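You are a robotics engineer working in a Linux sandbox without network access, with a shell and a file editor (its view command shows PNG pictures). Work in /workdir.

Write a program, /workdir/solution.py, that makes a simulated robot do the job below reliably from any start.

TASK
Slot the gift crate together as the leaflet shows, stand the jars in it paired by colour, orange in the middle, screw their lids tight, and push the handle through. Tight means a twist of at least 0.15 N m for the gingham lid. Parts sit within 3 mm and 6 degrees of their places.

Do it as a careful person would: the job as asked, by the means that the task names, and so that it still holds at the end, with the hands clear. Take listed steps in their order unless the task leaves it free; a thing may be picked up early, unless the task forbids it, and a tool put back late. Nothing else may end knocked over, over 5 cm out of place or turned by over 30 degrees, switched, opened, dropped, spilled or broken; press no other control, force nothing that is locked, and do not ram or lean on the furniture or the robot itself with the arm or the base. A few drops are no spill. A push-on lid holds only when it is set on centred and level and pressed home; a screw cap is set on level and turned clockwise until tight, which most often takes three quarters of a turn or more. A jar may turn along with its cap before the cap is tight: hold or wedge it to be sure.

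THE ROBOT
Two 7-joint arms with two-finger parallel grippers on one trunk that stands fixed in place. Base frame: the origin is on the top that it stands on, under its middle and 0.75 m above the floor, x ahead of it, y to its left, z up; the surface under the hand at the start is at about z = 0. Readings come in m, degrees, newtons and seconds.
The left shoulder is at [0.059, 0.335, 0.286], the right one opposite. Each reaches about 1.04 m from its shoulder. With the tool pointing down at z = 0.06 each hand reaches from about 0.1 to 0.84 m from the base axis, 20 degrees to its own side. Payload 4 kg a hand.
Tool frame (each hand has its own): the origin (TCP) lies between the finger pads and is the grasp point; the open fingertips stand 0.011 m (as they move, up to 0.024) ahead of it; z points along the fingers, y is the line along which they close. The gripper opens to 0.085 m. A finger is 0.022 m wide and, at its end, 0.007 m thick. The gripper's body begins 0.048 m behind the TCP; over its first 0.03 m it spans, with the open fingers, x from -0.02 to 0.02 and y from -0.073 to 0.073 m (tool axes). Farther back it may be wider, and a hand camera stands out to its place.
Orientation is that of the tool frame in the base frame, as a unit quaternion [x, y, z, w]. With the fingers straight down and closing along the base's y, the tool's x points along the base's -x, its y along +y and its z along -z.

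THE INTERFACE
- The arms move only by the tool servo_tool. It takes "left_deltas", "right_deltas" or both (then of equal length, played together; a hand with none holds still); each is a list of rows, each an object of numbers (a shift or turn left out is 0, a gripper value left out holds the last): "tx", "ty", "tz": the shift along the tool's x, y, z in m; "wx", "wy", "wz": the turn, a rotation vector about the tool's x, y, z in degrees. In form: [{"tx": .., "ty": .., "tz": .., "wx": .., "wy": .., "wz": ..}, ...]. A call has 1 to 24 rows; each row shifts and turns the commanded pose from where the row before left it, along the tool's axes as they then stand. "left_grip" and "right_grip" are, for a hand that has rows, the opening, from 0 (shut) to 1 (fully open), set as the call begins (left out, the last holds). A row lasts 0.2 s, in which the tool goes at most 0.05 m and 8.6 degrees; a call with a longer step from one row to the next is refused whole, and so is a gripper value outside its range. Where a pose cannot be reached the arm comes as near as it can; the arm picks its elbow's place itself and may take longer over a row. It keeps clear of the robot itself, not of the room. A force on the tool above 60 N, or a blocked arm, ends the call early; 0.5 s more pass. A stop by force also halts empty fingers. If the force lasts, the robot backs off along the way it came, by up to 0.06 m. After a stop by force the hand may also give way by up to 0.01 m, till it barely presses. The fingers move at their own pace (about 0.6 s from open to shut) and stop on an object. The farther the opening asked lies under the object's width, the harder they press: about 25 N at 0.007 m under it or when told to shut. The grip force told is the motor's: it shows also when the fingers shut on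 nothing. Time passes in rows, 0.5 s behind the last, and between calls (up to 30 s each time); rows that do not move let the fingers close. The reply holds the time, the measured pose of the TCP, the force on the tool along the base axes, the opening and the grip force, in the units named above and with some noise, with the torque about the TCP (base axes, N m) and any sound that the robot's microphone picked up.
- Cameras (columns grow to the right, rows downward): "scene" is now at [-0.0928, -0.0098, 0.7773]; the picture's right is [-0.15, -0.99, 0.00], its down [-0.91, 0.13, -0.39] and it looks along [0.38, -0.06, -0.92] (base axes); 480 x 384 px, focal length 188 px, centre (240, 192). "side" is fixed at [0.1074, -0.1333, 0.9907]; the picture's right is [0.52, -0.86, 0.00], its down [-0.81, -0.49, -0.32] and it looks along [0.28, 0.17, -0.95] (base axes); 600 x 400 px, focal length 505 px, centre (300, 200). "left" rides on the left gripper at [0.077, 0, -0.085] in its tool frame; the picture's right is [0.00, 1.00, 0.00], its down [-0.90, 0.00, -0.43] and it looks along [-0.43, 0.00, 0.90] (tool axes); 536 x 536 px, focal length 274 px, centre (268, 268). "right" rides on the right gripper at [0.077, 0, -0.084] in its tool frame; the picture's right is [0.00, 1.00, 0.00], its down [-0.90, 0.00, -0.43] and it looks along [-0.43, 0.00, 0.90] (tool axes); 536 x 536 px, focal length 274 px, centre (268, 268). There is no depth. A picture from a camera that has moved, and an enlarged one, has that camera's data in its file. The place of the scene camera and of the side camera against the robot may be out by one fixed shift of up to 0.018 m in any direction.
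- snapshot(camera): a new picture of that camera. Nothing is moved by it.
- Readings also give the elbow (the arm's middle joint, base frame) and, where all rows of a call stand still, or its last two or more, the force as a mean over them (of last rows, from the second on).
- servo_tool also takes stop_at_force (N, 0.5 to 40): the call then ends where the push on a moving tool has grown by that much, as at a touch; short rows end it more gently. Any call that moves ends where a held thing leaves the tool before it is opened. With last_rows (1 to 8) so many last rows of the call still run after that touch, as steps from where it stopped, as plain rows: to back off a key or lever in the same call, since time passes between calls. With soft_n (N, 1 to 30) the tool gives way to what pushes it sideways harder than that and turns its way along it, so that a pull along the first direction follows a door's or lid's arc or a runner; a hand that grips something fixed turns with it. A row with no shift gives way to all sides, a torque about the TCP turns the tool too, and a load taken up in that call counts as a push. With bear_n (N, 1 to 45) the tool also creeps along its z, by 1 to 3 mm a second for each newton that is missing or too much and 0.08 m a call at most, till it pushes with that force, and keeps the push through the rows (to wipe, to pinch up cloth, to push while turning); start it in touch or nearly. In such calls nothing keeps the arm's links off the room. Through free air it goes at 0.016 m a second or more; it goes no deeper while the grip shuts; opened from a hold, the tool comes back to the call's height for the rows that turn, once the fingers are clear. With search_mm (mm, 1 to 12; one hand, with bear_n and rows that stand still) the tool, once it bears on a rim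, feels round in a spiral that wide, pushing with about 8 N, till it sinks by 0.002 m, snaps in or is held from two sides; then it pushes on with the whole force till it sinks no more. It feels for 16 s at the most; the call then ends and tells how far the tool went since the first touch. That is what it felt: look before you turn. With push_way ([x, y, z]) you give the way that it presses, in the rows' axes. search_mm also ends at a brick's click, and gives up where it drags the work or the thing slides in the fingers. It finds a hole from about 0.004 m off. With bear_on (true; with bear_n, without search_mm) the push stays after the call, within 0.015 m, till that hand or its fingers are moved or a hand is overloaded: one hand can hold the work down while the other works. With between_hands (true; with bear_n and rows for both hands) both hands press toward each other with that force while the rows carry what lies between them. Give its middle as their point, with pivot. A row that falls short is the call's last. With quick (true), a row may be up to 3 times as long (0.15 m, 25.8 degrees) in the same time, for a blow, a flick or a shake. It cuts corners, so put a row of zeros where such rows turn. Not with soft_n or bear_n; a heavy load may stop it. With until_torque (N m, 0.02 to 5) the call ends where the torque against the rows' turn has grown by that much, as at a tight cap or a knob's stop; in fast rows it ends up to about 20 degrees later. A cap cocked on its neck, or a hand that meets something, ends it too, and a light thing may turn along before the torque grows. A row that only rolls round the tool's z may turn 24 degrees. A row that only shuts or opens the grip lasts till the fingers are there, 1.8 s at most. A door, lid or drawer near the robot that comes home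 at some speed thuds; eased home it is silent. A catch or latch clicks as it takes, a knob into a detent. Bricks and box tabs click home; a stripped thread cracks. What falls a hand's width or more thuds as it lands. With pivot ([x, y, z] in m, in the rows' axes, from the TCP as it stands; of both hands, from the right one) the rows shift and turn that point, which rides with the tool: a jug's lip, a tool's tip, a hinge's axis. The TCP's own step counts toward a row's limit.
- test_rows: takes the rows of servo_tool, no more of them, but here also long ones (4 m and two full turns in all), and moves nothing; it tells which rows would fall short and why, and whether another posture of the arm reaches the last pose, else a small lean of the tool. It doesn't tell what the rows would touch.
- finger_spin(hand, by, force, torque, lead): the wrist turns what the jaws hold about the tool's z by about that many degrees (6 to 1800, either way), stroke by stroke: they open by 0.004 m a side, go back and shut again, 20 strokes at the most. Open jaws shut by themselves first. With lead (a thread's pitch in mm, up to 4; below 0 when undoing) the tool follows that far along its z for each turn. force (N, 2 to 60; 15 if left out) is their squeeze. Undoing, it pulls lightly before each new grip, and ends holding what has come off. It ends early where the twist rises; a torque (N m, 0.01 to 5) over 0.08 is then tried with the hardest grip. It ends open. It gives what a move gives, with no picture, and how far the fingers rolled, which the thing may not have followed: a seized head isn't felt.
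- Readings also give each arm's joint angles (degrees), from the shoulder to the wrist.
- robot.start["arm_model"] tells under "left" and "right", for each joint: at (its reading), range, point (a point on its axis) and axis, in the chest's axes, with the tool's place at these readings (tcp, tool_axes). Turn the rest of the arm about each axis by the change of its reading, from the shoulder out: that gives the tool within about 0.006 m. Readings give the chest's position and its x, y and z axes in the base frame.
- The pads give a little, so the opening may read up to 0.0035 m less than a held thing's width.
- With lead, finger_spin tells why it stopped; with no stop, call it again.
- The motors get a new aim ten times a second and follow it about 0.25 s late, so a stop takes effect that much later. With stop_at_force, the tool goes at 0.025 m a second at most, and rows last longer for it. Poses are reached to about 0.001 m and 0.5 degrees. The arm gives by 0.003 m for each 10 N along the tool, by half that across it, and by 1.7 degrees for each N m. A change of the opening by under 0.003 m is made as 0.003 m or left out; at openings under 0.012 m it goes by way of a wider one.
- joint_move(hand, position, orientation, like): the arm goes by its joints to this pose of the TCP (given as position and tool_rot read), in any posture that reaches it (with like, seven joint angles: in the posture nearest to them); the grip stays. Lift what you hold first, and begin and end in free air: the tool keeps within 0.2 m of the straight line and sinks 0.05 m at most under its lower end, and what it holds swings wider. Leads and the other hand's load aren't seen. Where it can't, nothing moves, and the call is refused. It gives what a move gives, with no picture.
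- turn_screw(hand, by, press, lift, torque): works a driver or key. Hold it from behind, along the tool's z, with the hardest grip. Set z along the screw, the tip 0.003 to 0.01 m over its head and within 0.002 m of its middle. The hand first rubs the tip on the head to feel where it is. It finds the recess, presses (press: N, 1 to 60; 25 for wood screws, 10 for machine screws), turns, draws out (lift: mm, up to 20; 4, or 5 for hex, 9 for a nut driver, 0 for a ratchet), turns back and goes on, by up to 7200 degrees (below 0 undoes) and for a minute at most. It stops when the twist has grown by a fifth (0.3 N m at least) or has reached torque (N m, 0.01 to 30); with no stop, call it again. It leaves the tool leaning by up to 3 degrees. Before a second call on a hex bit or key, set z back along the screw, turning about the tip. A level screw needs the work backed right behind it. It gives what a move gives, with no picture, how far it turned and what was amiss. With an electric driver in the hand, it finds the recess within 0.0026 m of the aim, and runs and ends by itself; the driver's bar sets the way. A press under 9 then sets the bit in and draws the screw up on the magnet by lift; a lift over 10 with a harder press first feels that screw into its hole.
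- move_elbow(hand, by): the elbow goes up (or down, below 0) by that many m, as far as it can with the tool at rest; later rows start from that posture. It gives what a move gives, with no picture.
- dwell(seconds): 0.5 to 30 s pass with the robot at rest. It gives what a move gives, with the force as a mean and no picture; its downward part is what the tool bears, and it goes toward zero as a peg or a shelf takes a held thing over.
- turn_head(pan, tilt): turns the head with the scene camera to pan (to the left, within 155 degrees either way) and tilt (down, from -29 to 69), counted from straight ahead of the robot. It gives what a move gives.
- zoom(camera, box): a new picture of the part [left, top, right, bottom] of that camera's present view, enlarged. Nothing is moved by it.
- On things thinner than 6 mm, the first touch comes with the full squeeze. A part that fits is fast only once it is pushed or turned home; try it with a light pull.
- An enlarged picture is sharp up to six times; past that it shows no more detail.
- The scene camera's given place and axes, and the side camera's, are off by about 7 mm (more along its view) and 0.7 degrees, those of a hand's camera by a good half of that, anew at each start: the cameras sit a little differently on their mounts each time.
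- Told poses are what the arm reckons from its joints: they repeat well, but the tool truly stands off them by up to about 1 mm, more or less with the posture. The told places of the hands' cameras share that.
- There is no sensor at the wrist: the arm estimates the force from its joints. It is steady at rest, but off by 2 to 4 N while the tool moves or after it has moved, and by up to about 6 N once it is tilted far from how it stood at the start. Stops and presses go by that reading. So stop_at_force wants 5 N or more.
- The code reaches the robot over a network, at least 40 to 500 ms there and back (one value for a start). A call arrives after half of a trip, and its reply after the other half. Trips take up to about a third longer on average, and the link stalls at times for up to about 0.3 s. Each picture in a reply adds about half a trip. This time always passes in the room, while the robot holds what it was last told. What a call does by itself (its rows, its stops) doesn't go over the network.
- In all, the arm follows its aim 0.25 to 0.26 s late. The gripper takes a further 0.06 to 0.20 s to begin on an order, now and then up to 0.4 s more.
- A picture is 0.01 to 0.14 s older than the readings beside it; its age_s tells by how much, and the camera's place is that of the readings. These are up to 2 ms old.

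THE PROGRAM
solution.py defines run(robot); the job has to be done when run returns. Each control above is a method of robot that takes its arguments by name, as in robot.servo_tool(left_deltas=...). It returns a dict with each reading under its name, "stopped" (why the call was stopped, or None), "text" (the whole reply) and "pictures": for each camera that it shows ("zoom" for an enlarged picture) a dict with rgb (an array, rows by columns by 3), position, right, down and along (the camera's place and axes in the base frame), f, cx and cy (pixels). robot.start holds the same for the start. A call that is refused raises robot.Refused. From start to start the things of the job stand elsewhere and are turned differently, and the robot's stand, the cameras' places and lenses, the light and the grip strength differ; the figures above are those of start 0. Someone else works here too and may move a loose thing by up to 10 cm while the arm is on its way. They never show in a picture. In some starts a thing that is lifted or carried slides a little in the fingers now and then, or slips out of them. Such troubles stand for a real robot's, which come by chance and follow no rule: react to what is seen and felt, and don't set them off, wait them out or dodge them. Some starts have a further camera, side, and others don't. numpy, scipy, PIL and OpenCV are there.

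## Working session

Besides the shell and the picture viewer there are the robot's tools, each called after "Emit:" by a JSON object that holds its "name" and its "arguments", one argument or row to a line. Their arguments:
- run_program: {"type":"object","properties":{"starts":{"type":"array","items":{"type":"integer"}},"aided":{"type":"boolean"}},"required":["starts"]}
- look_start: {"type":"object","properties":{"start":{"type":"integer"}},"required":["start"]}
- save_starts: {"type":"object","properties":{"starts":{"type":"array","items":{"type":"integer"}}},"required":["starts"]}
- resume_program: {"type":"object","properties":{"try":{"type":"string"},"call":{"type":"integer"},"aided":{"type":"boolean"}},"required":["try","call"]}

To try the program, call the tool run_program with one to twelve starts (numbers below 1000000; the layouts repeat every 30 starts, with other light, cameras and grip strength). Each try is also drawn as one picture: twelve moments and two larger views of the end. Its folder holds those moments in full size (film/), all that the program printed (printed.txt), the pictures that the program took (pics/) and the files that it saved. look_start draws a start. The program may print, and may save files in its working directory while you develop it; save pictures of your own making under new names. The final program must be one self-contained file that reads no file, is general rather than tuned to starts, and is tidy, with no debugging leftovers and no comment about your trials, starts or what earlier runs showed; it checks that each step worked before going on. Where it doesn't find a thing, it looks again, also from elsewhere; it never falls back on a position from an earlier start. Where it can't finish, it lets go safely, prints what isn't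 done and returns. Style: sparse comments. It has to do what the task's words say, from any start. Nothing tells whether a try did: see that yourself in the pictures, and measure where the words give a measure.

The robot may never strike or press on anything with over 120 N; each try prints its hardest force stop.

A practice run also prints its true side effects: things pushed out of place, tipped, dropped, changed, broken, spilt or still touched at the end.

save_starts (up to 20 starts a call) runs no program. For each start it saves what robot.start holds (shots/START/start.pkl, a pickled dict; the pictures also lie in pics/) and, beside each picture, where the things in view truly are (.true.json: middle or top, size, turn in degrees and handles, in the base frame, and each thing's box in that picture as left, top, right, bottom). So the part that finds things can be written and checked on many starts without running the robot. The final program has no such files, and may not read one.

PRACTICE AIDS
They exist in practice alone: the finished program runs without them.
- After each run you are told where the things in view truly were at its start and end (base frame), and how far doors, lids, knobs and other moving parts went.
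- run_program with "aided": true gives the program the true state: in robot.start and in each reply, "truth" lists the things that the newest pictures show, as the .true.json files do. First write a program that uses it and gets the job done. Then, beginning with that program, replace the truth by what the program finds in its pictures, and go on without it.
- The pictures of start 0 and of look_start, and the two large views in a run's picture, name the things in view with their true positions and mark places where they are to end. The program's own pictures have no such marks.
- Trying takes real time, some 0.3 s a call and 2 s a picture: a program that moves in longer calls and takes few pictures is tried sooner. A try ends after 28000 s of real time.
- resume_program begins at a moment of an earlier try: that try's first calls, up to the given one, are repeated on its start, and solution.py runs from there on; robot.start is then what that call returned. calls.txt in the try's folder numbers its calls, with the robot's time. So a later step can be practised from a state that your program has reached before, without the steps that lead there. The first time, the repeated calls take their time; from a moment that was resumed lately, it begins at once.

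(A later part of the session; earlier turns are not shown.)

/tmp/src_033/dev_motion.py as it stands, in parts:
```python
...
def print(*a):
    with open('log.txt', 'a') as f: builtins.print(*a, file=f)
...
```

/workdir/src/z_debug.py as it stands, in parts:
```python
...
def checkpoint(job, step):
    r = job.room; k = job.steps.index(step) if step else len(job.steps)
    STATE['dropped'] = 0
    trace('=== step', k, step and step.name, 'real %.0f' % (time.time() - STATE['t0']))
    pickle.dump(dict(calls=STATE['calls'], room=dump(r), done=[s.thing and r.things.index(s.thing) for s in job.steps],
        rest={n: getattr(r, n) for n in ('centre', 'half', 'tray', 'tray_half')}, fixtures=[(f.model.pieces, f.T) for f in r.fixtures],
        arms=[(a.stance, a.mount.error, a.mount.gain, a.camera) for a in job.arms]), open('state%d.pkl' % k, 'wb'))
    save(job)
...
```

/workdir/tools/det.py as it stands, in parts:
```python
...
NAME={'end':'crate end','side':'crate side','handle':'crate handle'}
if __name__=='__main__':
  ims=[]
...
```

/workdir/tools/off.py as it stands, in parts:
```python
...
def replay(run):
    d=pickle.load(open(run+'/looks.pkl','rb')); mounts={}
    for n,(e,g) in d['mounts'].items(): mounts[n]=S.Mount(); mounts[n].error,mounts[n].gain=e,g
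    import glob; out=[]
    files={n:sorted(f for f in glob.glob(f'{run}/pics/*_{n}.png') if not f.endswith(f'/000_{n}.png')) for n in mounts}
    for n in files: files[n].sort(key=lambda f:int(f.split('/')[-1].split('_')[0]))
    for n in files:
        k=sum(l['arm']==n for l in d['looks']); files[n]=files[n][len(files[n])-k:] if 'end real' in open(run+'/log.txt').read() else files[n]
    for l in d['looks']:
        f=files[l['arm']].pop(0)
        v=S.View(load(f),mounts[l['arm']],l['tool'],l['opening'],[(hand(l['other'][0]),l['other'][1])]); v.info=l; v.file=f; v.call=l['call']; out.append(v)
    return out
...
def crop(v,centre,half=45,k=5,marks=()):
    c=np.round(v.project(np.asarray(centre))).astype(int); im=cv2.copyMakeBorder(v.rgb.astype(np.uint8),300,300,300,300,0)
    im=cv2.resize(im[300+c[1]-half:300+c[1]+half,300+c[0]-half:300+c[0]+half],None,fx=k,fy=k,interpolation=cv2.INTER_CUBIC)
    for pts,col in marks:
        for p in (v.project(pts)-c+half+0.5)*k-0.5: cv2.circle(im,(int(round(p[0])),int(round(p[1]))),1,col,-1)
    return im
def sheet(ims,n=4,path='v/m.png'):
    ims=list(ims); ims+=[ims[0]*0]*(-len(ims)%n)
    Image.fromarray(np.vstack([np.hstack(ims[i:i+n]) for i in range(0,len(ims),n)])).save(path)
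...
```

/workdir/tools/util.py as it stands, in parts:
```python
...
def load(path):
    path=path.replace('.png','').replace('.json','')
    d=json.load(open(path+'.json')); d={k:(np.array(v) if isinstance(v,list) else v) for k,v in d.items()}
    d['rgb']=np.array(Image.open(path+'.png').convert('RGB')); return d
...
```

Emit:
{"name": "run_program", "arguments": {
  "starts": [22,23,29,24,25,26,27,19,8,10],
  "aided": true
}}

```text
start 22: the program ran to its end; ended at 1177 s after 646 calls; force stops 0; side effects: gc grape1 broken; spilled 40 ml or g; something was spilt; picture: runs/034_start22/film.png
truly, at the start (base frame, m): crate end middle [0.348, 0.22, 0.072], turned -90.0 degrees; crate side middle [0.515, 0.27, 0.028], turned -90.0 degrees; short divider middle [0.455, 0.07, 0.024], turned -90.0 degrees; crate end middle [0.292, 0.22, 0.072], turned -90.0 degrees; crate side middle [0.463, 0.27, 0.028], turned -90.0 degrees; short divider middle [0.455, -0.07, 0.024], turned -90.0 degrees; long divider middle [0.237, 0.246, 0.015], turned 86.0 degrees; little cherry jam jar middle [0.513, -0.17, 0.035], turned -90.0 degrees; little cherry jam jar middle [0.437, -0.25, 0.035], turned -90.0 degrees; little apricot jam jar middle [0.513, -0.25, 0.035], turned -90.0 degrees; little apricot jam jar middle [0.427, -0.312, 0.035], turned 90.0 degrees; little grape jam jar middle [0.603, -0.328, 0.026], turned -75.0 degrees; little grape jam jar middle [0.437, -0.17, 0.035], turned -90.0 degrees; crate handle middle [0.515, 0.0, 0.023], turned 0.0 degrees; gingham lid middle [0.361, -0.17, 0.015], turned -90.0 degrees; gingham lid middle [0.286, -0.17, 0.015], turned -90.0 degrees
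truly, at the end (base frame, m): crate end middle [0.34, 0.083, 0.073], turned -180.0 degrees; crate side middle [0.284, 0.0, 0.04], turned -90.0 degrees; short divider middle [0.34, -0.029, 0.036], turned -180.0 degrees; crate end middle [0.34, -0.084, 0.073], turned 0.0 degrees; crate side middle [0.396, -0.001, 0.04], turned -90.0 degrees; short divider middle [0.34, 0.028, 0.036], turned 0.0 degrees; long divider middle [0.34, 0.0, 0.036], turned 91.0 degrees; little cherry jam jar middle [0.508, -0.168, 0.035], turned -112.0 degrees; little cherry jam jar middle [0.425, -0.241, 0.035], turned -85.0 degrees; little apricot jam jar middle [0.491, -0.022, 0.035], turned 4.0 degrees; little apricot jam jar middle [0.537, -0.223, 0.031], turned -114.0 degrees; little grape jam jar middle [9.006, -13.014, -60.729], turned -9.0 degrees; little grape jam jar middle [0.437, -0.17, 0.035], turned -90.0 degrees; crate handle middle [0.526, 0.0, 0.02], turned -170.0 degrees; gingham lid middle [0.355, -0.152, 0.015], turned 119.0 degrees; gingham lid middle [0.287, -0.17, 0.015], turned -91.0 degrees
end: the left arm was stopped: stopped in row 5 (left hand): the held thing left the tool; the commanded pose is now the measured one
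Not done: cherry jar, cherry jar, apricot jar, apricot jar, grape jar, grape jar, cherry lid, cherry lid, apricot lid, apricot lid, grape lid, grape lid, handle

start 23: the program ran to its end; ended at 1091 s after 589 calls; force stops 0; side effects: none; picture: runs/034_start23/film.png
truly, at the start (base frame, m): crate end middle [0.348, 0.22, 0.072], turned -90.0 degrees; crate side middle [0.515, 0.27, 0.028], turned -90.0 degrees; short divider middle [0.224, 0.134, 0.021], turned 159.0 degrees; crate end middle [0.292, 0.22, 0.072], turned -90.0 degrees; crate side middle [0.463, 0.27, 0.028], turned -90.0 degrees; short divider middle [0.455, -0.07, 0.024], turned -90.0 degrees; long divider middle [0.434, 0.232, 0.024], turned -88.0 degrees; little cherry jam jar middle [0.513, -0.17, 0.035], turned -90.0 degrees; little cherry jam jar middle [0.437, -0.25, 0.035], turned -90.0 degrees; little apricot jam jar middle [0.513, -0.25, 0.035], turned -90.0 degrees; little apricot jam jar middle [0.437, -0.33, 0.035], turned -90.0 degrees; little grape jam jar middle [0.513, -0.33, 0.035], turned -90.0 degrees; little grape jam jar middle [0.437, -0.17, 0.035], turned -90.0 degrees; crate handle middle [0.515, 0.0, 0.023], turned 0.0 degrees; gingham lid middle [0.36, -0.148, 0.015], turned 148.0 degrees; gingham lid middle [0.191, -0.05, 0.006], turned -26.0 degrees
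truly, at the end (base frame, m): crate end middle [0.34, -0.084, 0.073], turned 180.0 degrees; crate side middle [0.283, 0.0, 0.04], turned -90.0 degrees; short divider middle [0.339, 0.028, 0.036], turned 1.0 degrees; crate end middle [0.34, 0.084, 0.073], turned 180.0 degrees; crate side middle [0.395, -0.001, 0.04], turned -90.0 degrees; short divider middle [0.339, -0.028, 0.036], turned -180.0 degrees; long divider middle [0.339, 0.0, 0.036], turned -90.0 degrees; little cherry jam jar middle [0.58, -0.187, 0.022], turned -105.0 degrees; little cherry jam jar middle [0.433, 0.021, 0.04], turned 177.0 degrees; little apricot jam jar middle [0.503, -0.247, 0.035], turned -90.0 degrees; little apricot jam jar middle [0.443, -0.343, 0.035], turned -88.0 degrees; little grape jam jar middle [0.375, -0.267, 0.035], turned -112.0 degrees; little grape jam jar middle [0.431, -0.168, 0.035], turned -100.0 degrees; crate handle middle [0.494, -0.123, 0.015], turned 176.0 degrees; gingham lid middle [0.454, -0.12, 0.024], turned 113.0 degrees; gingham lid middle [0.191, -0.05, 0.006], turned -26.0 degrees
Not done: cherry jar, cherry jar, apricot jar, apricot jar, grape jar, grape jar, cherry lid, cherry lid, apricot lid, apricot lid, grape lid, grape lid, handle

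start 29: the program ran to its end; ended at 1154 s after 647 calls; force stops 0; side effects: none; picture: runs/034_start29/film.png
truly, at the start (base frame, m): crate end middle [0.348, 0.22, 0.072], turned -90.0 degrees; crate side middle [0.515, 0.27, 0.028], turned -90.0 degrees; short divider middle [0.455, 0.07, 0.024], turned -90.0 degrees; crate end middle [0.292, 0.22, 0.072], turned -90.0 degrees; crate side middle [0.463, 0.27, 0.028], turned -90.0 degrees; short divider middle [0.436, -0.051, 0.024], turned 87.0 degrees; long divider middle [0.372, 0.223, 0.024], turned 89.0 degrees; little cherry jam jar middle [0.496, -0.184, 0.035], turned -5.0 degrees; little cherry jam jar middle [0.437, -0.25, 0.035], turned -90.0 degrees; little apricot jam jar middle [0.529, -0.267, 0.035], turned -90.0 degrees; little apricot jam jar middle [0.437, -0.33, 0.035], turned -90.0 degrees; little grape jam jar middle [0.545, -0.331, 0.035], turned -59.0 degrees; little grape jam jar middle [0.437, -0.17, 0.035], turned -90.0 degrees; crate handle middle [0.515, 0.0, 0.023], turned 0.0 degrees; gingham lid middle [0.361, -0.17, 0.015], turned -90.0 degrees; gingham lid middle [0.195, -0.092, 0.006], turned 77.0 degrees
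truly, at the end (base frame, m): crate end middle [0.34, -0.085, 0.073], turned 0.0 degrees; crate side middle [0.284, 0.0, 0.04], turned -90.0 degrees; short divider middle [0.34, 0.027, 0.036], turned 1.0 degrees; crate end middle [0.34, 0.084, 0.073], turned -180.0 degrees; crate side middle [0.396, 0.0, 0.04], turned -90.0 degrees; short divider middle [0.339, -0.029, 0.036], turned 180.0 degrees; long divider middle [0.34, -0.001, 0.036], turned 89.0 degrees; little cherry jam jar middle [0.566, -0.101, 0.026], turned 0.0 degrees; little cherry jam jar middle [0.323, -0.203, 0.035], turned 68.0 degrees; little apricot jam jar middle [0.53, -0.267, 0.035], turned -89.0 degrees; little apricot jam jar middle [0.483, -0.304, 0.031], turned -48.0 degrees; little grape jam jar middle [0.436, -0.049, 0.042], turned 129.0 degrees; little grape jam jar middle [0.438, -0.179, 0.035], turned -97.0 degrees; crate handle middle [0.438, 0.062, 0.015], turned -180.0 degrees; gingham lid middle [0.315, 0.044, 0.042], turned 79.0 degrees; gingham lid middle [0.481, -0.072, 0.015], turned -127.0 degrees
Not done: cherry jar, cherry jar, apricot jar, apricot jar, grape jar, grape jar, cherry lid, cherry lid, apricot lid, apricot lid, grape lid, grape lid, handle

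start 24: the program ran to its end; ended at 840 s after 425 calls; force stops 0; side effects: none; picture: runs/034_start24/film.png
truly, at the start (base frame, m): crate end middle [0.348, 0.22, 0.072], turned -90.0 degrees; crate side middle [0.515, 0.27, 0.028], turned -90.0 degrees; short divider middle [0.455, 0.07, 0.024], turned -90.0 degrees; crate end middle [0.292, 0.22, 0.072], turned -90.0 degrees; crate side middle [0.463, 0.27, 0.028], turned -90.0 degrees; short divider middle [0.455, -0.07, 0.024], turned -90.0 degrees; long divider middle [0.408, 0.27, 0.024], turned -90.0 degrees; little cherry jam jar middle [0.513, -0.17, 0.035], turned -90.0 degrees; little cherry jam jar middle [0.437, -0.25, 0.035], turned -90.0 degrees; little apricot jam jar middle [0.536, -0.236, 0.035], turned 170.0 degrees; little apricot jam jar middle [0.437, -0.33, 0.035], turned -90.0 degrees; little grape jam jar middle [0.513, -0.33, 0.035], turned -90.0 degrees; little grape jam jar middle [0.437, -0.17, 0.035], turned -90.0 degrees; crate handle middle [0.515, 0.0, 0.023], turned 0.0 degrees; gingham lid middle [0.361, -0.17, 0.015], turned -90.0 degrees; gingham lid middle [0.199, -0.11, 0.006], turned -66.0 degrees
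truly, at the end (base frame, m): crate end middle [0.342, 0.084, 0.073], turned 179.0 degrees; crate side middle [0.286, 0.001, 0.04], turned -91.0 degrees; short divider middle [0.378, -0.024, 0.025], turned -91.0 degrees; crate end middle [0.341, -0.084, 0.073], turned 179.0 degrees; crate side middle [0.398, 0.0, 0.04], turned -91.0 degrees; short divider middle [0.455, -0.042, 0.024], turned -91.0 degrees; long divider middle [0.381, 0.258, 0.013], turned -90.0 degrees; little cherry jam jar middle [0.514, -0.17, 0.035], turned -92.0 degrees; little cherry jam jar middle [0.316, -0.009, 0.043], turned -68.0 degrees; little apricot jam jar middle [0.536, -0.236, 0.035], turned 170.0 degrees; little apricot jam jar middle [0.47, -0.133, 0.036], turned 156.0 degrees; little grape jam jar middle [0.513, -0.33, 0.035], turned -90.0 degrees; little grape jam jar middle [0.44, -0.177, 0.035], turned -103.0 degrees; crate handle middle [0.515, -0.002, 0.023], turned 0.0 degrees; gingham lid middle [0.311, 0.051, 0.027], turned -91.0 degrees; gingham lid middle [0.199, -0.11, 0.006], turned -66.0 degrees
Not done: long divider, short divider, short divider, cherry jar, cherry jar, apricot jar, apricot jar, grape jar, grape jar, cherry lid, cherry lid, apricot lid, apricot lid, grape lid, grape lid, handle

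start 25: the program ran to its end; ended at 794 s after 437 calls; force stops 0; side effects: none; picture: runs/034_start25/film.png
truly, at the start (base frame, m): crate end middle [0.348, 0.22, 0.072], turned -90.0 degrees; crate side middle [0.515, 0.27, 0.028], turned -90.0 degrees; short divider middle [0.485, 0.064, 0.024], turned -94.0 degrees; crate end middle [0.292, 0.22, 0.072], turned -90.0 degrees; crate side middle [0.463, 0.27, 0.028], turned -90.0 degrees; short divider middle [0.541, -0.088, 0.024], turned 88.0 degrees; long divider middle [0.408, 0.27, 0.024], turned -90.0 degrees; little cherry jam jar middle [0.508, -0.185, 0.035], turned -131.0 degrees; little cherry jam jar middle [0.437, -0.25, 0.035], turned -90.0 degrees; little apricot jam jar middle [0.505, -0.265, 0.035], turned -7.0 degrees; little apricot jam jar middle [0.437, -0.33, 0.035], turned -90.0 degrees; little grape jam jar middle [0.513, -0.33, 0.035], turned -90.0 degrees; little grape jam jar middle [0.437, -0.17, 0.035], turned -90.0 degrees; crate handle middle [0.515, 0.0, 0.023], turned 0.0 degrees; gingham lid middle [0.361, -0.17, 0.015], turned -90.0 degrees; gingham lid middle [0.292, -0.148, 0.015], turned -127.0 degrees
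truly, at the end (base frame, m): crate end middle [0.339, -0.084, 0.073], turned 180.0 degrees; crate side middle [0.283, 0.0, 0.04], turned -90.0 degrees; short divider middle [0.428, 0.022, 0.024], turned -91.0 degrees; crate end middle [0.34, 0.084, 0.073], turned 180.0 degrees; crate side middle [0.395, 0.0, 0.04], turned -90.0 degrees; short divider middle [0.539, -0.086, 0.013], turned 74.0 degrees; long divider middle [0.408, 0.26, 0.024], turned -90.0 degrees; little cherry jam jar middle [0.508, -0.185, 0.035], turned -127.0 degrees; little cherry jam jar middle [0.437, -0.25, 0.035], turned -90.0 degrees; little apricot jam jar middle [0.436, -0.061, 0.041], turned 11.0 degrees; little apricot jam jar middle [0.437, -0.33, 0.035], turned -90.0 degrees; little grape jam jar middle [0.513, -0.33, 0.035], turned -90.0 degrees; little grape jam jar middle [0.437, -0.17, 0.035], turned -90.0 degrees; crate handle middle [0.446, -0.088, 0.015], turned -31.0 degrees; gingham lid middle [0.361, -0.17, 0.015], turned -90.0 degrees; gingham lid middle [0.298, -0.139, 0.015], turned -128.0 degrees
Not done: long divider, short divider, short divider, cherry jar, cherry jar, apricot jar, apricot jar, grape jar, grape jar, cherry lid, cherry lid, apricot lid, apricot lid, grape lid, grape lid, handle

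start 26: the program ran to its end; ended at 880 s after 442 calls; force stops 0; side effects: none; picture: runs/034_start26/film.png
truly, at the start (base frame, m): crate end middle [0.348, 0.22, 0.072], turned -90.0 degrees; crate side middle [0.515, 0.27, 0.028], turned -90.0 degrees; short divider middle [0.185, 0.124, 0.015], turned -48.0 degrees; crate end middle [0.292, 0.22, 0.072], turned -90.0 degrees; crate side middle [0.463, 0.27, 0.028], turned -90.0 degrees; short divider middle [0.465, -0.059, 0.025], turned -102.0 degrees; long divider middle [0.408, 0.27, 0.024], turned -90.0 degrees; little cherry jam jar middle [0.513, -0.17, 0.035], turned -90.0 degrees; little cherry jam jar middle [0.437, -0.25, 0.035], turned -90.0 degrees; little apricot jam jar middle [0.515, -0.238, 0.035], turned -134.0 degrees; little apricot jam jar middle [0.437, -0.33, 0.035], turned -90.0 degrees; little grape jam jar middle [0.548, -0.329, 0.035], turned 147.0 degrees; little grape jam jar middle [0.437, -0.17, 0.035], turned -90.0 degrees; crate handle middle [0.515, 0.0, 0.023], turned 0.0 degrees; gingham lid middle [0.361, -0.142, 0.015], turned -23.0 degrees; gingham lid middle [0.278, -0.152, 0.015], turned 135.0 degrees
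truly, at the end (base frame, m): crate end middle [0.34, 0.084, 0.073], turned 180.0 degrees; crate side middle [0.492, 0.25, 0.021], turned -90.0 degrees; short divider middle [0.263, 0.046, 0.022], turned -21.0 degrees; crate end middle [0.34, -0.084, 0.073], turned 1.0 degrees; crate side middle [0.444, 0.211, 0.022], turned -94.0 degrees; short divider middle [0.483, -0.043, 0.013], turned -94.0 degrees; long divider middle [0.427, 0.012, 0.013], turned -90.0 degrees; little cherry jam jar middle [0.513, -0.17, 0.035], turned -90.0 degrees; little cherry jam jar middle [0.438, -0.25, 0.035], turned -85.0 degrees; little apricot jam jar middle [0.413, -0.027, 0.047], turned -136.0 degrees; little apricot jam jar middle [0.437, -0.33, 0.035], turned -90.0 degrees; little grape jam jar middle [0.548, -0.329, 0.035], turned 147.0 degrees; little grape jam jar middle [0.437, -0.17, 0.035], turned -90.0 degrees; crate handle middle [0.482, 0.035, 0.025], turned 75.0 degrees; gingham lid middle [0.361, -0.142, 0.015], turned -23.0 degrees; gingham lid middle [0.278, -0.152, 0.015], turned 135.0 degrees
Not done: side, side, long divider, short divider, short divider, cherry jar, cherry jar, apricot jar, apricot jar, grape jar, grape jar, cherry lid, cherry lid, apricot lid, apricot lid, grape lid, grape lid, handle

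start 27: the program ran to its end; ended at 695 s after 403 calls; force stops 0; side effects: none; picture: runs/034_start27/film.png
truly, at the start (base frame, m): crate end middle [0.348, 0.22, 0.072], turned -90.0 degrees; crate side middle [0.515, 0.27, 0.028], turned -90.0 degrees; short divider middle [0.215, 0.156, 0.02], turned -33.0 degrees; crate end middle [0.292, 0.22, 0.072], turned -90.0 degrees; crate side middle [0.463, 0.27, 0.028], turned -90.0 degrees; short divider middle [0.564, -0.093, 0.015], turned -86.0 degrees; long divider middle [0.408, 0.27, 0.024], turned -90.0 degrees; little cherry jam jar middle [0.513, -0.17, 0.035], turned -90.0 degrees; little cherry jam jar middle [0.437, -0.25, 0.035], turned -90.0 degrees; little apricot jam jar middle [0.532, -0.248, 0.035], turned -13.0 degrees; little apricot jam jar middle [0.437, -0.33, 0.035], turned -90.0 degrees; little grape jam jar middle [0.513, -0.33, 0.035], turned -90.0 degrees; little grape jam jar middle [0.437, -0.17, 0.035], turned -90.0 degrees; crate handle middle [0.515, 0.0, 0.023], turned 0.0 degrees; gingham lid middle [0.361, -0.17, 0.015], turned -90.0 degrees; gingham lid middle [0.178, -0.156, 0.006], turned 111.0 degrees
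truly, at the end (base frame, m): crate end middle [0.38, -0.01, 0.032], turned -92.0 degrees; crate side middle [0.423, 0.095, 0.025], turned -97.0 degrees; short divider middle [0.215, 0.156, 0.02], turned -33.0 degrees; crate end middle [0.29, 0.125, 0.04], turned -120.0 degrees; crate side middle [0.463, 0.269, 0.028], turned -90.0 degrees; short divider middle [0.477, -0.215, 0.013], turned -87.0 degrees; long divider middle [0.378, 0.119, 0.023], turned -103.0 degrees; little cherry jam jar middle [0.513, -0.17, 0.035], turned -90.0 degrees; little cherry jam jar middle [0.439, -0.286, 0.031], turned 95.0 degrees; little apricot jam jar middle [0.511, -0.012, 0.035], turned -120.0 degrees; little apricot jam jar middle [0.437, -0.335, 0.035], turned -90.0 degrees; little grape jam jar middle [0.513, -0.33, 0.035], turned -90.0 degrees; little grape jam jar middle [0.437, -0.17, 0.035], turned -90.0 degrees; crate handle middle [0.472, -0.119, 0.02], turned -5.0 degrees; gingham lid middle [0.361, -0.17, 0.015], turned -90.0 degrees; gingham lid middle [0.091, -0.143, 0.006], turned 117.0 degrees
Not done: end, end, side, side, long divider, short divider, short divider, cherry jar, cherry jar, apricot jar, apricot jar, grape jar, grape jar, cherry lid, cherry lid, apricot lid, apricot lid, grape lid, grape lid, handle

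start 19: the program ran to its end; ended at 498 s after 266 calls; force stops 0; side effects: gc end2 on the floor; picture: runs/034_start19/film.png
truly, at the start (base frame, m): crate end middle [0.348, 0.22, 0.072], turned -90.0 degrees; crate side middle [0.515, 0.27, 0.028], turned -90.0 degrees; short divider middle [0.565, 0.172, 0.008], turned 90.0 degrees; crate end middle [0.292, 0.22, 0.072], turned -90.0 degrees; crate side middle [0.463, 0.27, 0.028], turned -90.0 degrees; short divider middle [0.46, -0.056, 0.024], turned -131.0 degrees; long divider middle [0.408, 0.27, 0.024], turned -90.0 degrees; little cherry jam jar middle [0.532, -0.181, 0.035], turned -119.0 degrees; little cherry jam jar middle [0.476, -0.264, 0.035], turned 34.0 degrees; little apricot jam jar middle [0.611, -0.316, 0.026], turned 110.0 degrees; little apricot jam jar middle [0.437, -0.33, 0.035], turned -90.0 degrees; little grape jam jar middle [0.513, -0.33, 0.035], turned -90.0 degrees; little grape jam jar middle [0.437, -0.17, 0.035], turned -90.0 degrees; crate handle middle [0.515, 0.0, 0.023], turned 0.0 degrees; gingham lid middle [0.361, -0.17, 0.015], turned -90.0 degrees; gingham lid middle [0.293, -0.185, 0.015], turned -2.0 degrees
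truly, at the end (base frame, m): crate end middle [0.424, 0.088, 0.025], turned -81.0 degrees; crate side middle [0.505, 0.161, 0.03], turned -104.0 degrees; short divider middle [0.565, 0.172, 0.008], turned 90.0 degrees; crate end middle [0.902, 0.802, -0.746], turned -6.0 degrees; crate side middle [0.463, 0.19, 0.031], turned -78.0 degrees; short divider middle [0.467, -0.046, 0.024], turned -130.0 degrees; long divider middle [0.505, 0.284, 0.03], turned -75.0 degrees; little cherry jam jar middle [0.532, -0.181, 0.035], turned -119.0 degrees; little cherry jam jar middle [0.476, -0.264, 0.035], turned 34.0 degrees; little apricot jam jar middle [0.611, -0.316, 0.026], turned 110.0 degrees; little apricot jam jar middle [0.437, -0.33, 0.035], turned -90.0 degrees; little grape jam jar middle [0.513, -0.33, 0.035], turned -90.0 degrees; little grape jam jar middle [0.437, -0.17, 0.035], turned -90.0 degrees; crate handle middle [0.515, 0.0, 0.023], turned 0.0 degrees; gingham lid middle [0.361, -0.17, 0.015], turned -90.0 degrees; gingham lid middle [0.293, -0.185, 0.015], turned -2.0 degrees
Not done: end, end, side, side, long divider, short divider, short divider, cherry jar, cherry jar, apricot jar, apricot jar, grape jar, grape jar, cherry lid, cherry lid, apricot lid, apricot lid, grape lid, grape lid, handle

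start 8: the program ran to its end; ended at 1055 s after 607 calls; force stops 0; side effects: gc grape1 was dropped, not set down; gc cherry2 was dropped, not set down; gc apricot2 was dropped, not set down; gc apricot1 was dropped, not set down; picture: runs/034_start8/film.png
truly, at the start (base frame, m): crate end middle [0.348, 0.22, 0.072], turned -90.0 degrees; crate side middle [0.515, 0.27, 0.028], turned -90.0 degrees; short divider middle [0.481, 0.015, 0.024], turned -87.0 degrees; crate end middle [0.292, 0.22, 0.072], turned -90.0 degrees; crate side middle [0.463, 0.27, 0.028], turned -90.0 degrees; short divider middle [0.455, -0.07, 0.024], turned -90.0 degrees; long divider middle [0.408, 0.27, 0.024], turned -90.0 degrees; little cherry jam jar middle [0.524, -0.173, 0.035], turned 44.0 degrees; little cherry jam jar middle [0.437, -0.25, 0.035], turned -90.0 degrees; little apricot jam jar middle [0.513, -0.25, 0.035], turned -90.0 degrees; little apricot jam jar middle [0.437, -0.33, 0.035], turned -90.0 degrees; little grape jam jar middle [0.513, -0.33, 0.035], turned -90.0 degrees; little grape jam jar middle [0.437, -0.17, 0.035], turned -90.0 degrees; crate handle middle [0.515, 0.0, 0.023], turned 0.0 degrees; gingham lid middle [0.361, -0.17, 0.015], turned -90.0 degrees; gingham lid middle [0.202, -0.049, 0.006], turned -28.0 degrees
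truly, at the end (base frame, m): crate end middle [0.341, -0.079, 0.073], turned 2.0 degrees; crate side middle [0.282, 0.003, 0.04], turned -88.0 degrees; short divider middle [0.339, -0.023, 0.036], turned 3.0 degrees; crate end middle [0.336, 0.089, 0.073], turned -178.0 degrees; crate side middle [0.394, 0.007, 0.04], turned -88.0 degrees; short divider middle [0.338, 0.034, 0.036], turned 1.0 degrees; long divider middle [0.339, 0.005, 0.036], turned -89.0 degrees; little cherry jam jar middle [0.522, -0.176, 0.035], turned 41.0 degrees; little cherry jam jar middle [0.524, -0.097, 0.036], turned -167.0 degrees; little apricot jam jar middle [0.459, -0.004, 0.035], turned 96.0 degrees; little apricot jam jar middle [0.402, -0.12, 0.035], turned -60.0 degrees; little grape jam jar middle [0.508, -0.343, 0.035], turned -100.0 degrees; little grape jam jar middle [0.441, -0.18, 0.035], turned -85.0 degrees; crate handle middle [0.469, -0.214, 0.015], turned 176.0 degrees; gingham lid middle [0.365, 0.004, 0.027], turned -98.0 degrees; gingham lid middle [0.408, 0.16, 0.015], turned 25.0 degrees
Not done: cherry jar, cherry jar, apricot jar, apricot jar, grape jar, grape jar, cherry lid, cherry lid, apricot lid, apricot lid, grape lid, grape lid, handle

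start 10: the program ran to its end; ended at 1081 s after 583 calls; force stops 0; side effects: gc cherry1 was dropped, not set down; gc grape1 was dropped, not set down; gc apricot2 was dropped, not set down; gc cherry2 was dropped, not set down; picture: runs/034_start10/film.png
truly, at the start (base frame, m): crate end middle [0.348, 0.22, 0.072], turned -90.0 degrees; crate side middle [0.515, 0.27, 0.028], turned -90.0 degrees; short divider middle [0.455, 0.07, 0.024], turned -90.0 degrees; crate end middle [0.292, 0.22, 0.072], turned -90.0 degrees; crate side middle [0.463, 0.27, 0.028], turned -90.0 degrees; short divider middle [0.455, -0.07, 0.024], turned -90.0 degrees; long divider middle [0.381, 0.276, 0.024], turned -86.0 degrees; little cherry jam jar middle [0.506, -0.143, 0.035], turned 24.0 degrees; little cherry jam jar middle [0.437, -0.25, 0.035], turned -90.0 degrees; little apricot jam jar middle [0.535, -0.24, 0.035], turned 90.0 degrees; little apricot jam jar middle [0.437, -0.33, 0.035], turned -90.0 degrees; little grape jam jar middle [0.513, -0.33, 0.035], turned -90.0 degrees; little grape jam jar middle [0.437, -0.17, 0.035], turned -90.0 degrees; crate handle middle [0.515, 0.0, 0.023], turned 0.0 degrees; gingham lid middle [0.361, -0.17, 0.015], turned -90.0 degrees; gingham lid middle [0.189, -0.181, 0.006], turned -18.0 degrees
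truly, at the end (base frame, m): crate end middle [0.34, 0.084, 0.073], turned 180.0 degrees; crate side middle [0.284, 0.0, 0.04], turned -90.0 degrees; short divider middle [0.34, -0.029, 0.036], turned 180.0 degrees; crate end middle [0.34, -0.084, 0.073], turned 0.0 degrees; crate side middle [0.396, -0.001, 0.04], turned -90.0 degrees; short divider middle [0.34, 0.028, 0.036], turned 180.0 degrees; long divider middle [0.34, 0.0, 0.036], turned 90.0 degrees; little cherry jam jar middle [0.504, -0.239, 0.031], turned -7.0 degrees; little cherry jam jar middle [0.509, -0.321, 0.031], turned 105.0 degrees; little apricot jam jar middle [0.561, -0.252, 0.032], turned 90.0 degrees; little apricot jam jar middle [0.432, -0.307, 0.035], turned 90.0 degrees; little grape jam jar middle [0.437, -0.057, 0.038], turned 114.0 degrees; little grape jam jar middle [0.437, -0.17, 0.035], turned -91.0 degrees; crate handle middle [0.471, -0.119, 0.015], turned -6.0 degrees; gingham lid middle [0.399, -0.231, 0.02], turned -3.0 degrees; gingham lid middle [0.099, -0.27, 0.006], turned -60.0 degrees
Not done: cherry jar, cherry jar, apricot jar, apricot jar, grape jar, grape jar, cherry lid, cherry lid, apricot lid, apricot lid, grape lid, grape lid, handle
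```

```bash
cd /workdir && grep -c DROPPING runs/034*/log.txt && grep -H "TROUBLE" runs/034*/log.txt | grep -v forced | sed 's/runs\///; s/\/log.txt//' | cut -c1-130 | head -40
cat > tools/cases.py <<'EOF'
"""Drop cases: the views taken after each drop."""
from off import *
import glob, functools
@functools.lru_cache(2)
def views_of(run): return replay(run)
def cases(runs):
    out=[]
    for run in runs:
        d=pickle.load(open(run+'/looks.pkl','rb')); marks=[int(l.split()[0]) for l in open(run+'/log.txt') if '=== step' in l or '=== end' in l]
        for x in d['drops'] or []:
            end=min([m for m in marks if m>x['call']]+[1e9])
            calls=[l['call'] for l in d['looks'] if x['call']<l['call']<=end]
            out.append(dict(x,run=run,calls=calls))
    return out
def case_views(c): return [v for v in views_of(c['run']) if v.call in c['calls']]
def case_truth(c):
    vs=case_views(c); before=[v for v in views_of(c['run']) if v.call<c['call']]
    now={}
    for v in vs:
        for t in v.info['truth'] or []:
            if c['name'] in t['name'] and (not c['jam'] or c['jam'] in t['name']): now[tuple(np.round(t['centre'],3))]=t
    known=[T[:3,3] for n,T,s,j,seat in vs[0].info['things']['things'] if n==c['name']] if vs else []
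    return [t for t in now.values() if all(np.linalg.norm(t['centre']-k)>0.012 for k in known)]
if __name__=='__main__':
    for k,c in enumerate(cases(sorted(glob.glob(sys.argv[1])))):
        print(k,c['run'][5:],c['call'],c['name'],c['T'][:3,3].round(2),len(c['calls']),[(np.round(t['centre'],3).tolist(),t.get('tilt')) for t in case_truth(c)])
EOF
python3 tools/cases.py 'runs/034*' | cut -c1-170
```

```text
runs/034_start10/log.txt:10
runs/034_start19/log.txt:6
runs/034_start22/log.txt:11
runs/034_start23/log.txt:10
runs/034_start24/log.txt:8
runs/034_start25/log.txt:8
runs/034_start26/log.txt:10
runs/034_start27/log.txt:10
runs/034_start29/log.txt:11
runs/034_start8/log.txt:11
034_start10:332 613 TROUBLE the lid was not gripped
034_start19:247 473 TROUBLE the left arm was stopped: out of reach
034_start19:251 476 TROUBLE the left arm was stopped: out of reach
034_start19:254 479 TROUBLE the left arm was stopped: out of reach
034_start19:257 485 TROUBLE the left arm was stopped: out of reach
034_start19:260 488 TROUBLE the left arm was stopped: out of reach
034_start19:263 495 TROUBLE the left arm was stopped: out of reach
034_start22:63 139 TROUBLE the left arm was stopped: stopped in row 5 (left hand): the held thing left the tool; the commanded pos
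034_start23:490 906 TROUBLE the jar was not gripped
034_start27:255 442 TROUBLE the short divider is out of the fingers' reach
034_start27:334 573 TROUBLE the lid was not gripped
0 034_start10 277 handle [ 0.46 -0.05  0.22] 7 [([0.476, -0.12, 0.015], 90)]
1 034_start10 306 jar [ 0.45 -0.2   0.36] 7 [([0.497, -0.276, 0.035], 180)]
2 034_start10 348 jar [ 0.54 -0.25  0.07] 7 [([0.561, -0.251, 0.033], 31)]
3 034_start10 382 lid [ 0.23 -0.31  0.09] 5 []
4 034_start10 410 jar [ 0.47 -0.19  0.36] 7 [([0.437, -0.057, 0.038], 125)]
5 034_start10 441 lid [ 0.26 -0.13  0.18] 7 [([0.099, -0.27, 0.006], 0)]
6 034_start10 474 jar [ 0.51 -0.15  0.25] 7 [([0.504, -0.239, 0.031], 90), ([0.509, -0.321, 0.031], 90)]
7 034_start10 503 lid [ 0.29 -0.32  0.11] 7 [([0.099, -0.27, 0.006], 0)]
8 034_start10 535 jar [ 0.44 -0.24  0.19] 7 [([0.561, -0.252, 0.032], 28), ([0.432, -0.307, 0.035], 180)]
9 034_start10 568 lid [ 0.46 -0.24  0.24] 7 [([0.399, -0.231, 0.02], 15), ([0.099, -0.27, 0.006], 0)]
10 034_start19 66 end [0.48 0.09 0.19] 7 [([0.424, 0.088, 0.025], 90)]
11 034_start19 96 end [0.47 0.37 0.25] 7 [([0.424, 0.088, 0.025], 90), ([0.902, 0.802, -0.746], 90)]
12 034_start19 125 side [0.48 0.19 0.11] 7 [([0.503, 0.163, 0.03], 89)]
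13 034_start19 158 side [0.49 0.19 0.24] 7 [([0.505, 0.161, 0.03], 89), ([0.463, 0.189, 0.031], 96)]
14 034_start19 188 long divider [0.48 0.26 0.26] 7 [([0.505, 0.284, 0.03], 83)]
15 034_start19 216 short divider [ 0.46 -0.05  0.06] 7 [([0.467, -0.046, 0.024], 0)]
16 034_start22 312 handle [ 0.51 -0.    0.05] 7 [([0.52, -0.001, 0.025], 88)]
17 034_start22 342 jar [ 0.43 -0.24  0.07] 7 [([0.425, -0.241, 0.035], 0)]
18 034_start22 374 lid [ 0.36 -0.33  0.11] 7 []
19 034_start22 407 jar [ 0.42 -0.07  0.18] 7 [([0.491, -0.022, 0.035], 0)]
20 034_start22 439 lid [ 0.29 -0.17  0.11] 7 [([0.287, -0.17, 0.015], 0)]
21 034_start22 471 jar [ 0.54 -0.22  0.36] 7 [([9.006, -13.014, -60.729], 35)]
22 034_start22 500 lid [ 0.33 -0.32  0.18] 7 [([0.287, -0.17, 0.015], 0)]
23 034_start22 532 jar [ 0.52 -0.17  0.13] 7 [([0.509, -0.168, 0.035], 0), ([0.425, -0.241, 0.035], 0)]
24 034_start22 564 lid [ 0.36 -0.17  0.14] 7 [([0.356, -0.152, 0.015], 180), ([0.287, -0.17, 0.015], 0)]
25 034_start22 596 jar [ 0.43 -0.25  0.19] 7 [([0.491, -0.022, 0.035], 0), ([0.537, -0.223, 0.031], 90)]
26 034_start22 628 lid [ 0.38 -0.14  0.18] 7 [([0.355, -0.152, 0.015], 180), ([0.287, -0.17, 0.015], 0)]
27 034_start23 278 handle [ 0.49 -0.13  0.26] 7 [([0.48, -0.121, 0.015], 90)]
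28 034_start23 307 jar [ 0.41 -0.03  0.36] 7 [([0.433, 0.021, 0.04], 59)]
29 034_start23 337 lid [ 0.36 -0.33  0.07] 7 []
30 034_start23 367 jar [ 0.5  -0.25  0.07] 7 [([0.503, -0.246, 0.035], 0)]
31 034_start23 397 lid [ 0.36 -0.15  0.05] 7 [([0.355, -0.152, 0.015], 0)]
32 034_start23 430 jar [ 0.48 -0.22  0.36] 7 [([0.375, -0.267, 0.035], 113)]
33 034_start23 461 lid [ 0.43 -0.07  0.2 ] 7 []
34 034_start23 507 lid [ 0.29 -0.32  0.07] 7 []
35 034_start23 537 jar [ 0.44 -0.34  0.07] 7 [([0.503, -0.247, 0.035], 0), ([0.443, -0.343, 0.035], 0)]
36 034_start23 570 lid [ 0.39 -0.1   0.19] 7 [([0.454, -0.12, 0.024], 150)]
37 034_start24 182 long divider [0.41 0.26 0.14] 7 [([0.381, 0.258, 0.013], 90)]
38 034_start24 215 short divider [ 0.38 -0.02  0.17] 7 [([0.382, -0.017, 0.036], 28)]
39 034_start24 247 short divider [ 0.46 -0.05  0.08] 7 [([0.382, -0.017, 0.036], 28), ([0.455, -0.042, 0.024], 0)]
40 034_start24 278 handle [ 0.52 -0.    0.08] 7 [([0.515, -0.002, 0.023], 90)]
41 034_start24 310 jar [0.37 0.06 0.36] 7 [([0.316, -0.009, 0.043], 90)]
42 034_start24 342 lid [ 0.43 -0.02  0.2 ] 7 []
43 034_start24 374 jar [ 0.43 -0.1   0.14] 7 [([0.471, -0.133, 0.036], 176)]
44 034_start24 406 lid [0.31 0.05 0.18] 7 [([0.311, 0.051, 0.027], 0)]
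45 034_start25 192 long divider [0.41 0.26 0.06] 7 [([0.408, 0.26, 0.024], 0)]
46 034_start25 225 short divider [0.44 0.02 0.11] 7 [([0.428, 0.014, 0.024], 0)]
47 034_start25 258 short divider [ 0.54 -0.12  0.17] 7 [([0.428, 0.014, 0.024], 0), ([0.539, -0.086, 0.013], 90)]
48 034_start25 291 handle [ 0.38 -0.08  0.14] 7 [([0.446, -0.088, 0.015], 90)]
49 034_start25 323 jar [ 0.51 -0.19  0.1 ] 7 [([0.508, -0.185, 0.035], 0)]
50 034_start25 355 lid [ 0.29 -0.15  0.18] 7 [([0.298, -0.139, 0.015], 0)]
51 034_start25 387 jar [ 0.44 -0.08  0.14] 7 [([0.436, -0.061, 0.041], 18)]
52 034_start25 419 lid [ 0.34 -0.26  0.18] 7 [([0.298, -0.139, 0.015], 0)]
53 034_start26 127 side [0.52 0.27 0.18] 7 [([0.492, 0.25, 0.021], 118)]
54 034_start26 159 side [0.47 0.24 0.1 ] 7 [([0.492, 0.25, 0.021], 118), ([0.444, 0.211, 0.022], 123)]
55 034_start26 192 long divider [0.37 0.05 0.17] 7 [([0.425, 0.016, 0.025], 90)]
56 034_start26 226 short divider [ 0.47 -0.04  0.18] 7 [([0.483, -0.043, 0.013], 90)]
57 034_start26 259 short divider [0.28 0.06 0.13] 7 [([0.263, 0.046, 0.023], 97), ([0.483, -0.043, 0.013], 90)]
58 034_start26 295 handle [0.43 0.06 0.12] 7 [([0.417, 0.055, 0.03], 81)]
59 034_start26 328 jar [ 0.44 -0.25  0.1 ] 7 [([0.438, -0.25, 0.035], 0)]
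60 034_start26 360 lid [ 0.42 -0.15  0.13] 7 []
61 034_start26 393 jar [ 0.39 -0.02  0.17] 7 [([0.413, -0.027, 0.047], 10)]
62 034_start26 423 lid [ 0.29 -0.33  0.05] 7 []
63 034_start27 66 end [ 0.41 -0.02  0.16] 7 [([0.484, -0.022, 0.029], 84)]
64 034_start27 98 end [0.35 0.09 0.14] 7 [([0.484, -0.022, 0.029], 84), ([0.29, 0.125, 0.04], 80)]
65 034_start27 130 side [0.43 0.11 0.13] 7 [([0.417, 0.093, 0.028], 0)]
66 034_start27 162 side [0.46 0.27 0.09] 7 [([0.417, 0.093, 0.028], 0), ([0.463, 0.269, 0.028], 0)]
67 034_start27 194 long divider [0.4  0.14 0.13] 7 [([0.401, 0.115, 0.034], 7)]
68 034_start27 228 short divider [ 0.46 -0.19  0.24] 7 [([0.475, -0.214, 0.013], 90)]
69 034_start27 275 handle [ 0.48 -0.11  0.25] 7 [([0.481, -0.123, 0.021], 87)]
70 034_start27 304 jar [ 0.44 -0.26  0.13] 7 [([0.439, -0.286, 0.031], 90)]
71 034_start27 353 jar [ 0.45 -0.09  0.16] 7 [([0.511, -0.012, 0.035], 90)]
72 034_start27 385 lid [ 0.37 -0.31  0.08] 7 [([0.091, -0.143, 0.006], 0)]
73 034_start29 315 handle [0.37 0.07 0.21] 7 [([0.437, 0.053, 0.015], 90)]
74 034_start29 349 jar [ 0.44 -0.25  0.36] 7 [([0.323, -0.203, 0.035], 90)]
75 034_start29 379 lid [ 0.47 -0.1   0.22] 7 [([0.48, -0.072, 0.015], 180)]
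76 034_start29 407 jar [ 0.53 -0.27  0.1 ] 7 [([0.528, -0.267, 0.035], 0)]
77 034_start29 439 lid [0.32 0.06 0.18] 7 [([0.316, 0.045, 0.042], 113), ([0.48, -0.072, 0.015], 180)]
78 034_start29 473 jar [ 0.43 -0.12  0.36] 7 [([0.435, -0.049, 0.042], 50)]
79 034_start29 502 lid [ 0.39 -0.06  0.16] 7 [([0.315, 0.044, 0.042], 114), ([0.481, -0.072, 0.015], 180)]
80 034_start29 534 jar [ 0.5  -0.18  0.25] 7 [([0.566, -0.101, 0.026], 90), ([0.323, -0.203, 0.035], 90)]
81 034_start29 564 lid [ 0.34 -0.02  0.19] 7 [([0.315, 0.044, 0.042], 114), ([0.481, -0.072, 0.015], 180)]
82 034_start29 596 jar [ 0.44 -0.32  0.13] 7 [([0.53, -0.267, 0.035], 0), ([0.483, -0.304, 0.031], 90)]
83 034_start29 629 lid [ 0.28 -0.27  0.11] 7 [([0.315, 0.044, 0.042], 114), ([0.481, -0.072, 0.015], 180)]
84 034_start8 281 handle [ 0.5  -0.2   0.26] 7 [([0.47, -0.214, 0.015], 90)]
85 034_start8 310 jar [ 0.42 -0.08  0.36] 7 [([0.524, -0.097, 0.036], 76)]
86 034_start8 337 lid [ 0.36 -0.33  0.04] 7 []
87 034_start8 369 jar [ 0.46 -0.1   0.16] 7 [([0.459, -0.004, 0.035], 180)]
88 034_start8 404 lid [0.4  0.15 0.22] 7 [([0.408, 0.16, 0.015], 0)]
89 034_start8 434 jar [ 0.5  -0.34  0.17] 7 [([0.508, -0.343, 0.035], 0)]
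90 034_start8 464 lid [ 0.37 -0.    0.18] 7 [([0.365, 0.001, 0.027], 180), ([0.408, 0.16, 0.015], 0)]
91 034_start8 494 jar [ 0.52 -0.17  0.06] 7 [([0.522, -0.176, 0.035], 0), ([0.524, -0.097, 0.036], 76)]
92 034_start8 525 lid [ 0.36 -0.25  0.07] 7 [([0.365, 0.001, 0.027], 180), ([0.408, 0.16, 0.015], 0)]
93 034_start8 557 jar [ 0.41 -0.13  0.19] 7 [([0.459, -0.004, 0.035], 180), ([0.402, -0.12, 0.035], 0)]
94 034_start8 589 lid [ 0.3  -0.28  0.18] 7 [([0.365, 0.004, 0.027], 180), ([0.408, 0.16, 0.015], 0)]
```

```bash
cd /workdir && cat > tools/t3.py <<'EOF'
from cases import *
cs=cases(sorted(glob.glob('runs/034*')))
ims=[]
for k,j in ((1,0),(2,0),(4,0),(6,0),(25,1),(28,0),(32,0),(41,0),(51,0),(71,0),(80,0),(85,0)):
    c=cs[k]; t=case_truth(c)[j]; vs=case_views(c)
    for v in (vs[0],vs[-2]):
        im=crop(v,t['centre'],48,2.5).copy(); cv2.putText(im,str(k),(4,16),0,0.6,(255,255,0),2); ims.append(im)
sheet(ims,6)
EOF
cd /workdir && PYTHONPATH=tools python3 tools/t3.py
```

```text
Traceback (most recent call last):
  File "/workdir/tools/t3.py", line 1, in <module>
    from cases import *
  File "/workdir/tools/cases.py", line 2, in <module>
    from off import *
  File "/workdir/tools/off.py", line 2, in <module>
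    import solution as S, det, dev, pickle, numpy as np
  File "/workdir/solution.py", line 5, in <module>
    import cv2
ModuleNotFoundError: No module named 'cv2'
```

View /workdir/v/m.png

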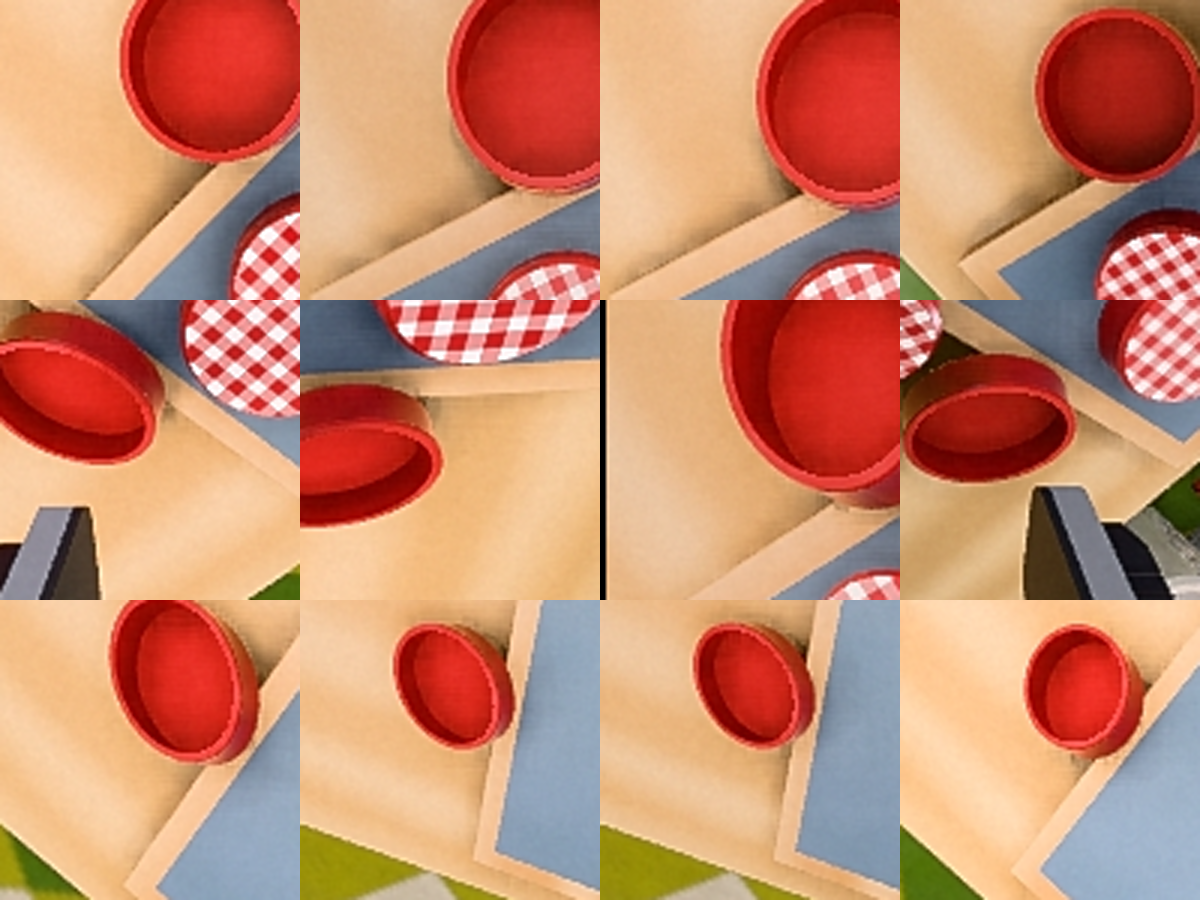

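```bash
cd /workdir && python3 tools/t3.py
```

```text
(no output)
```

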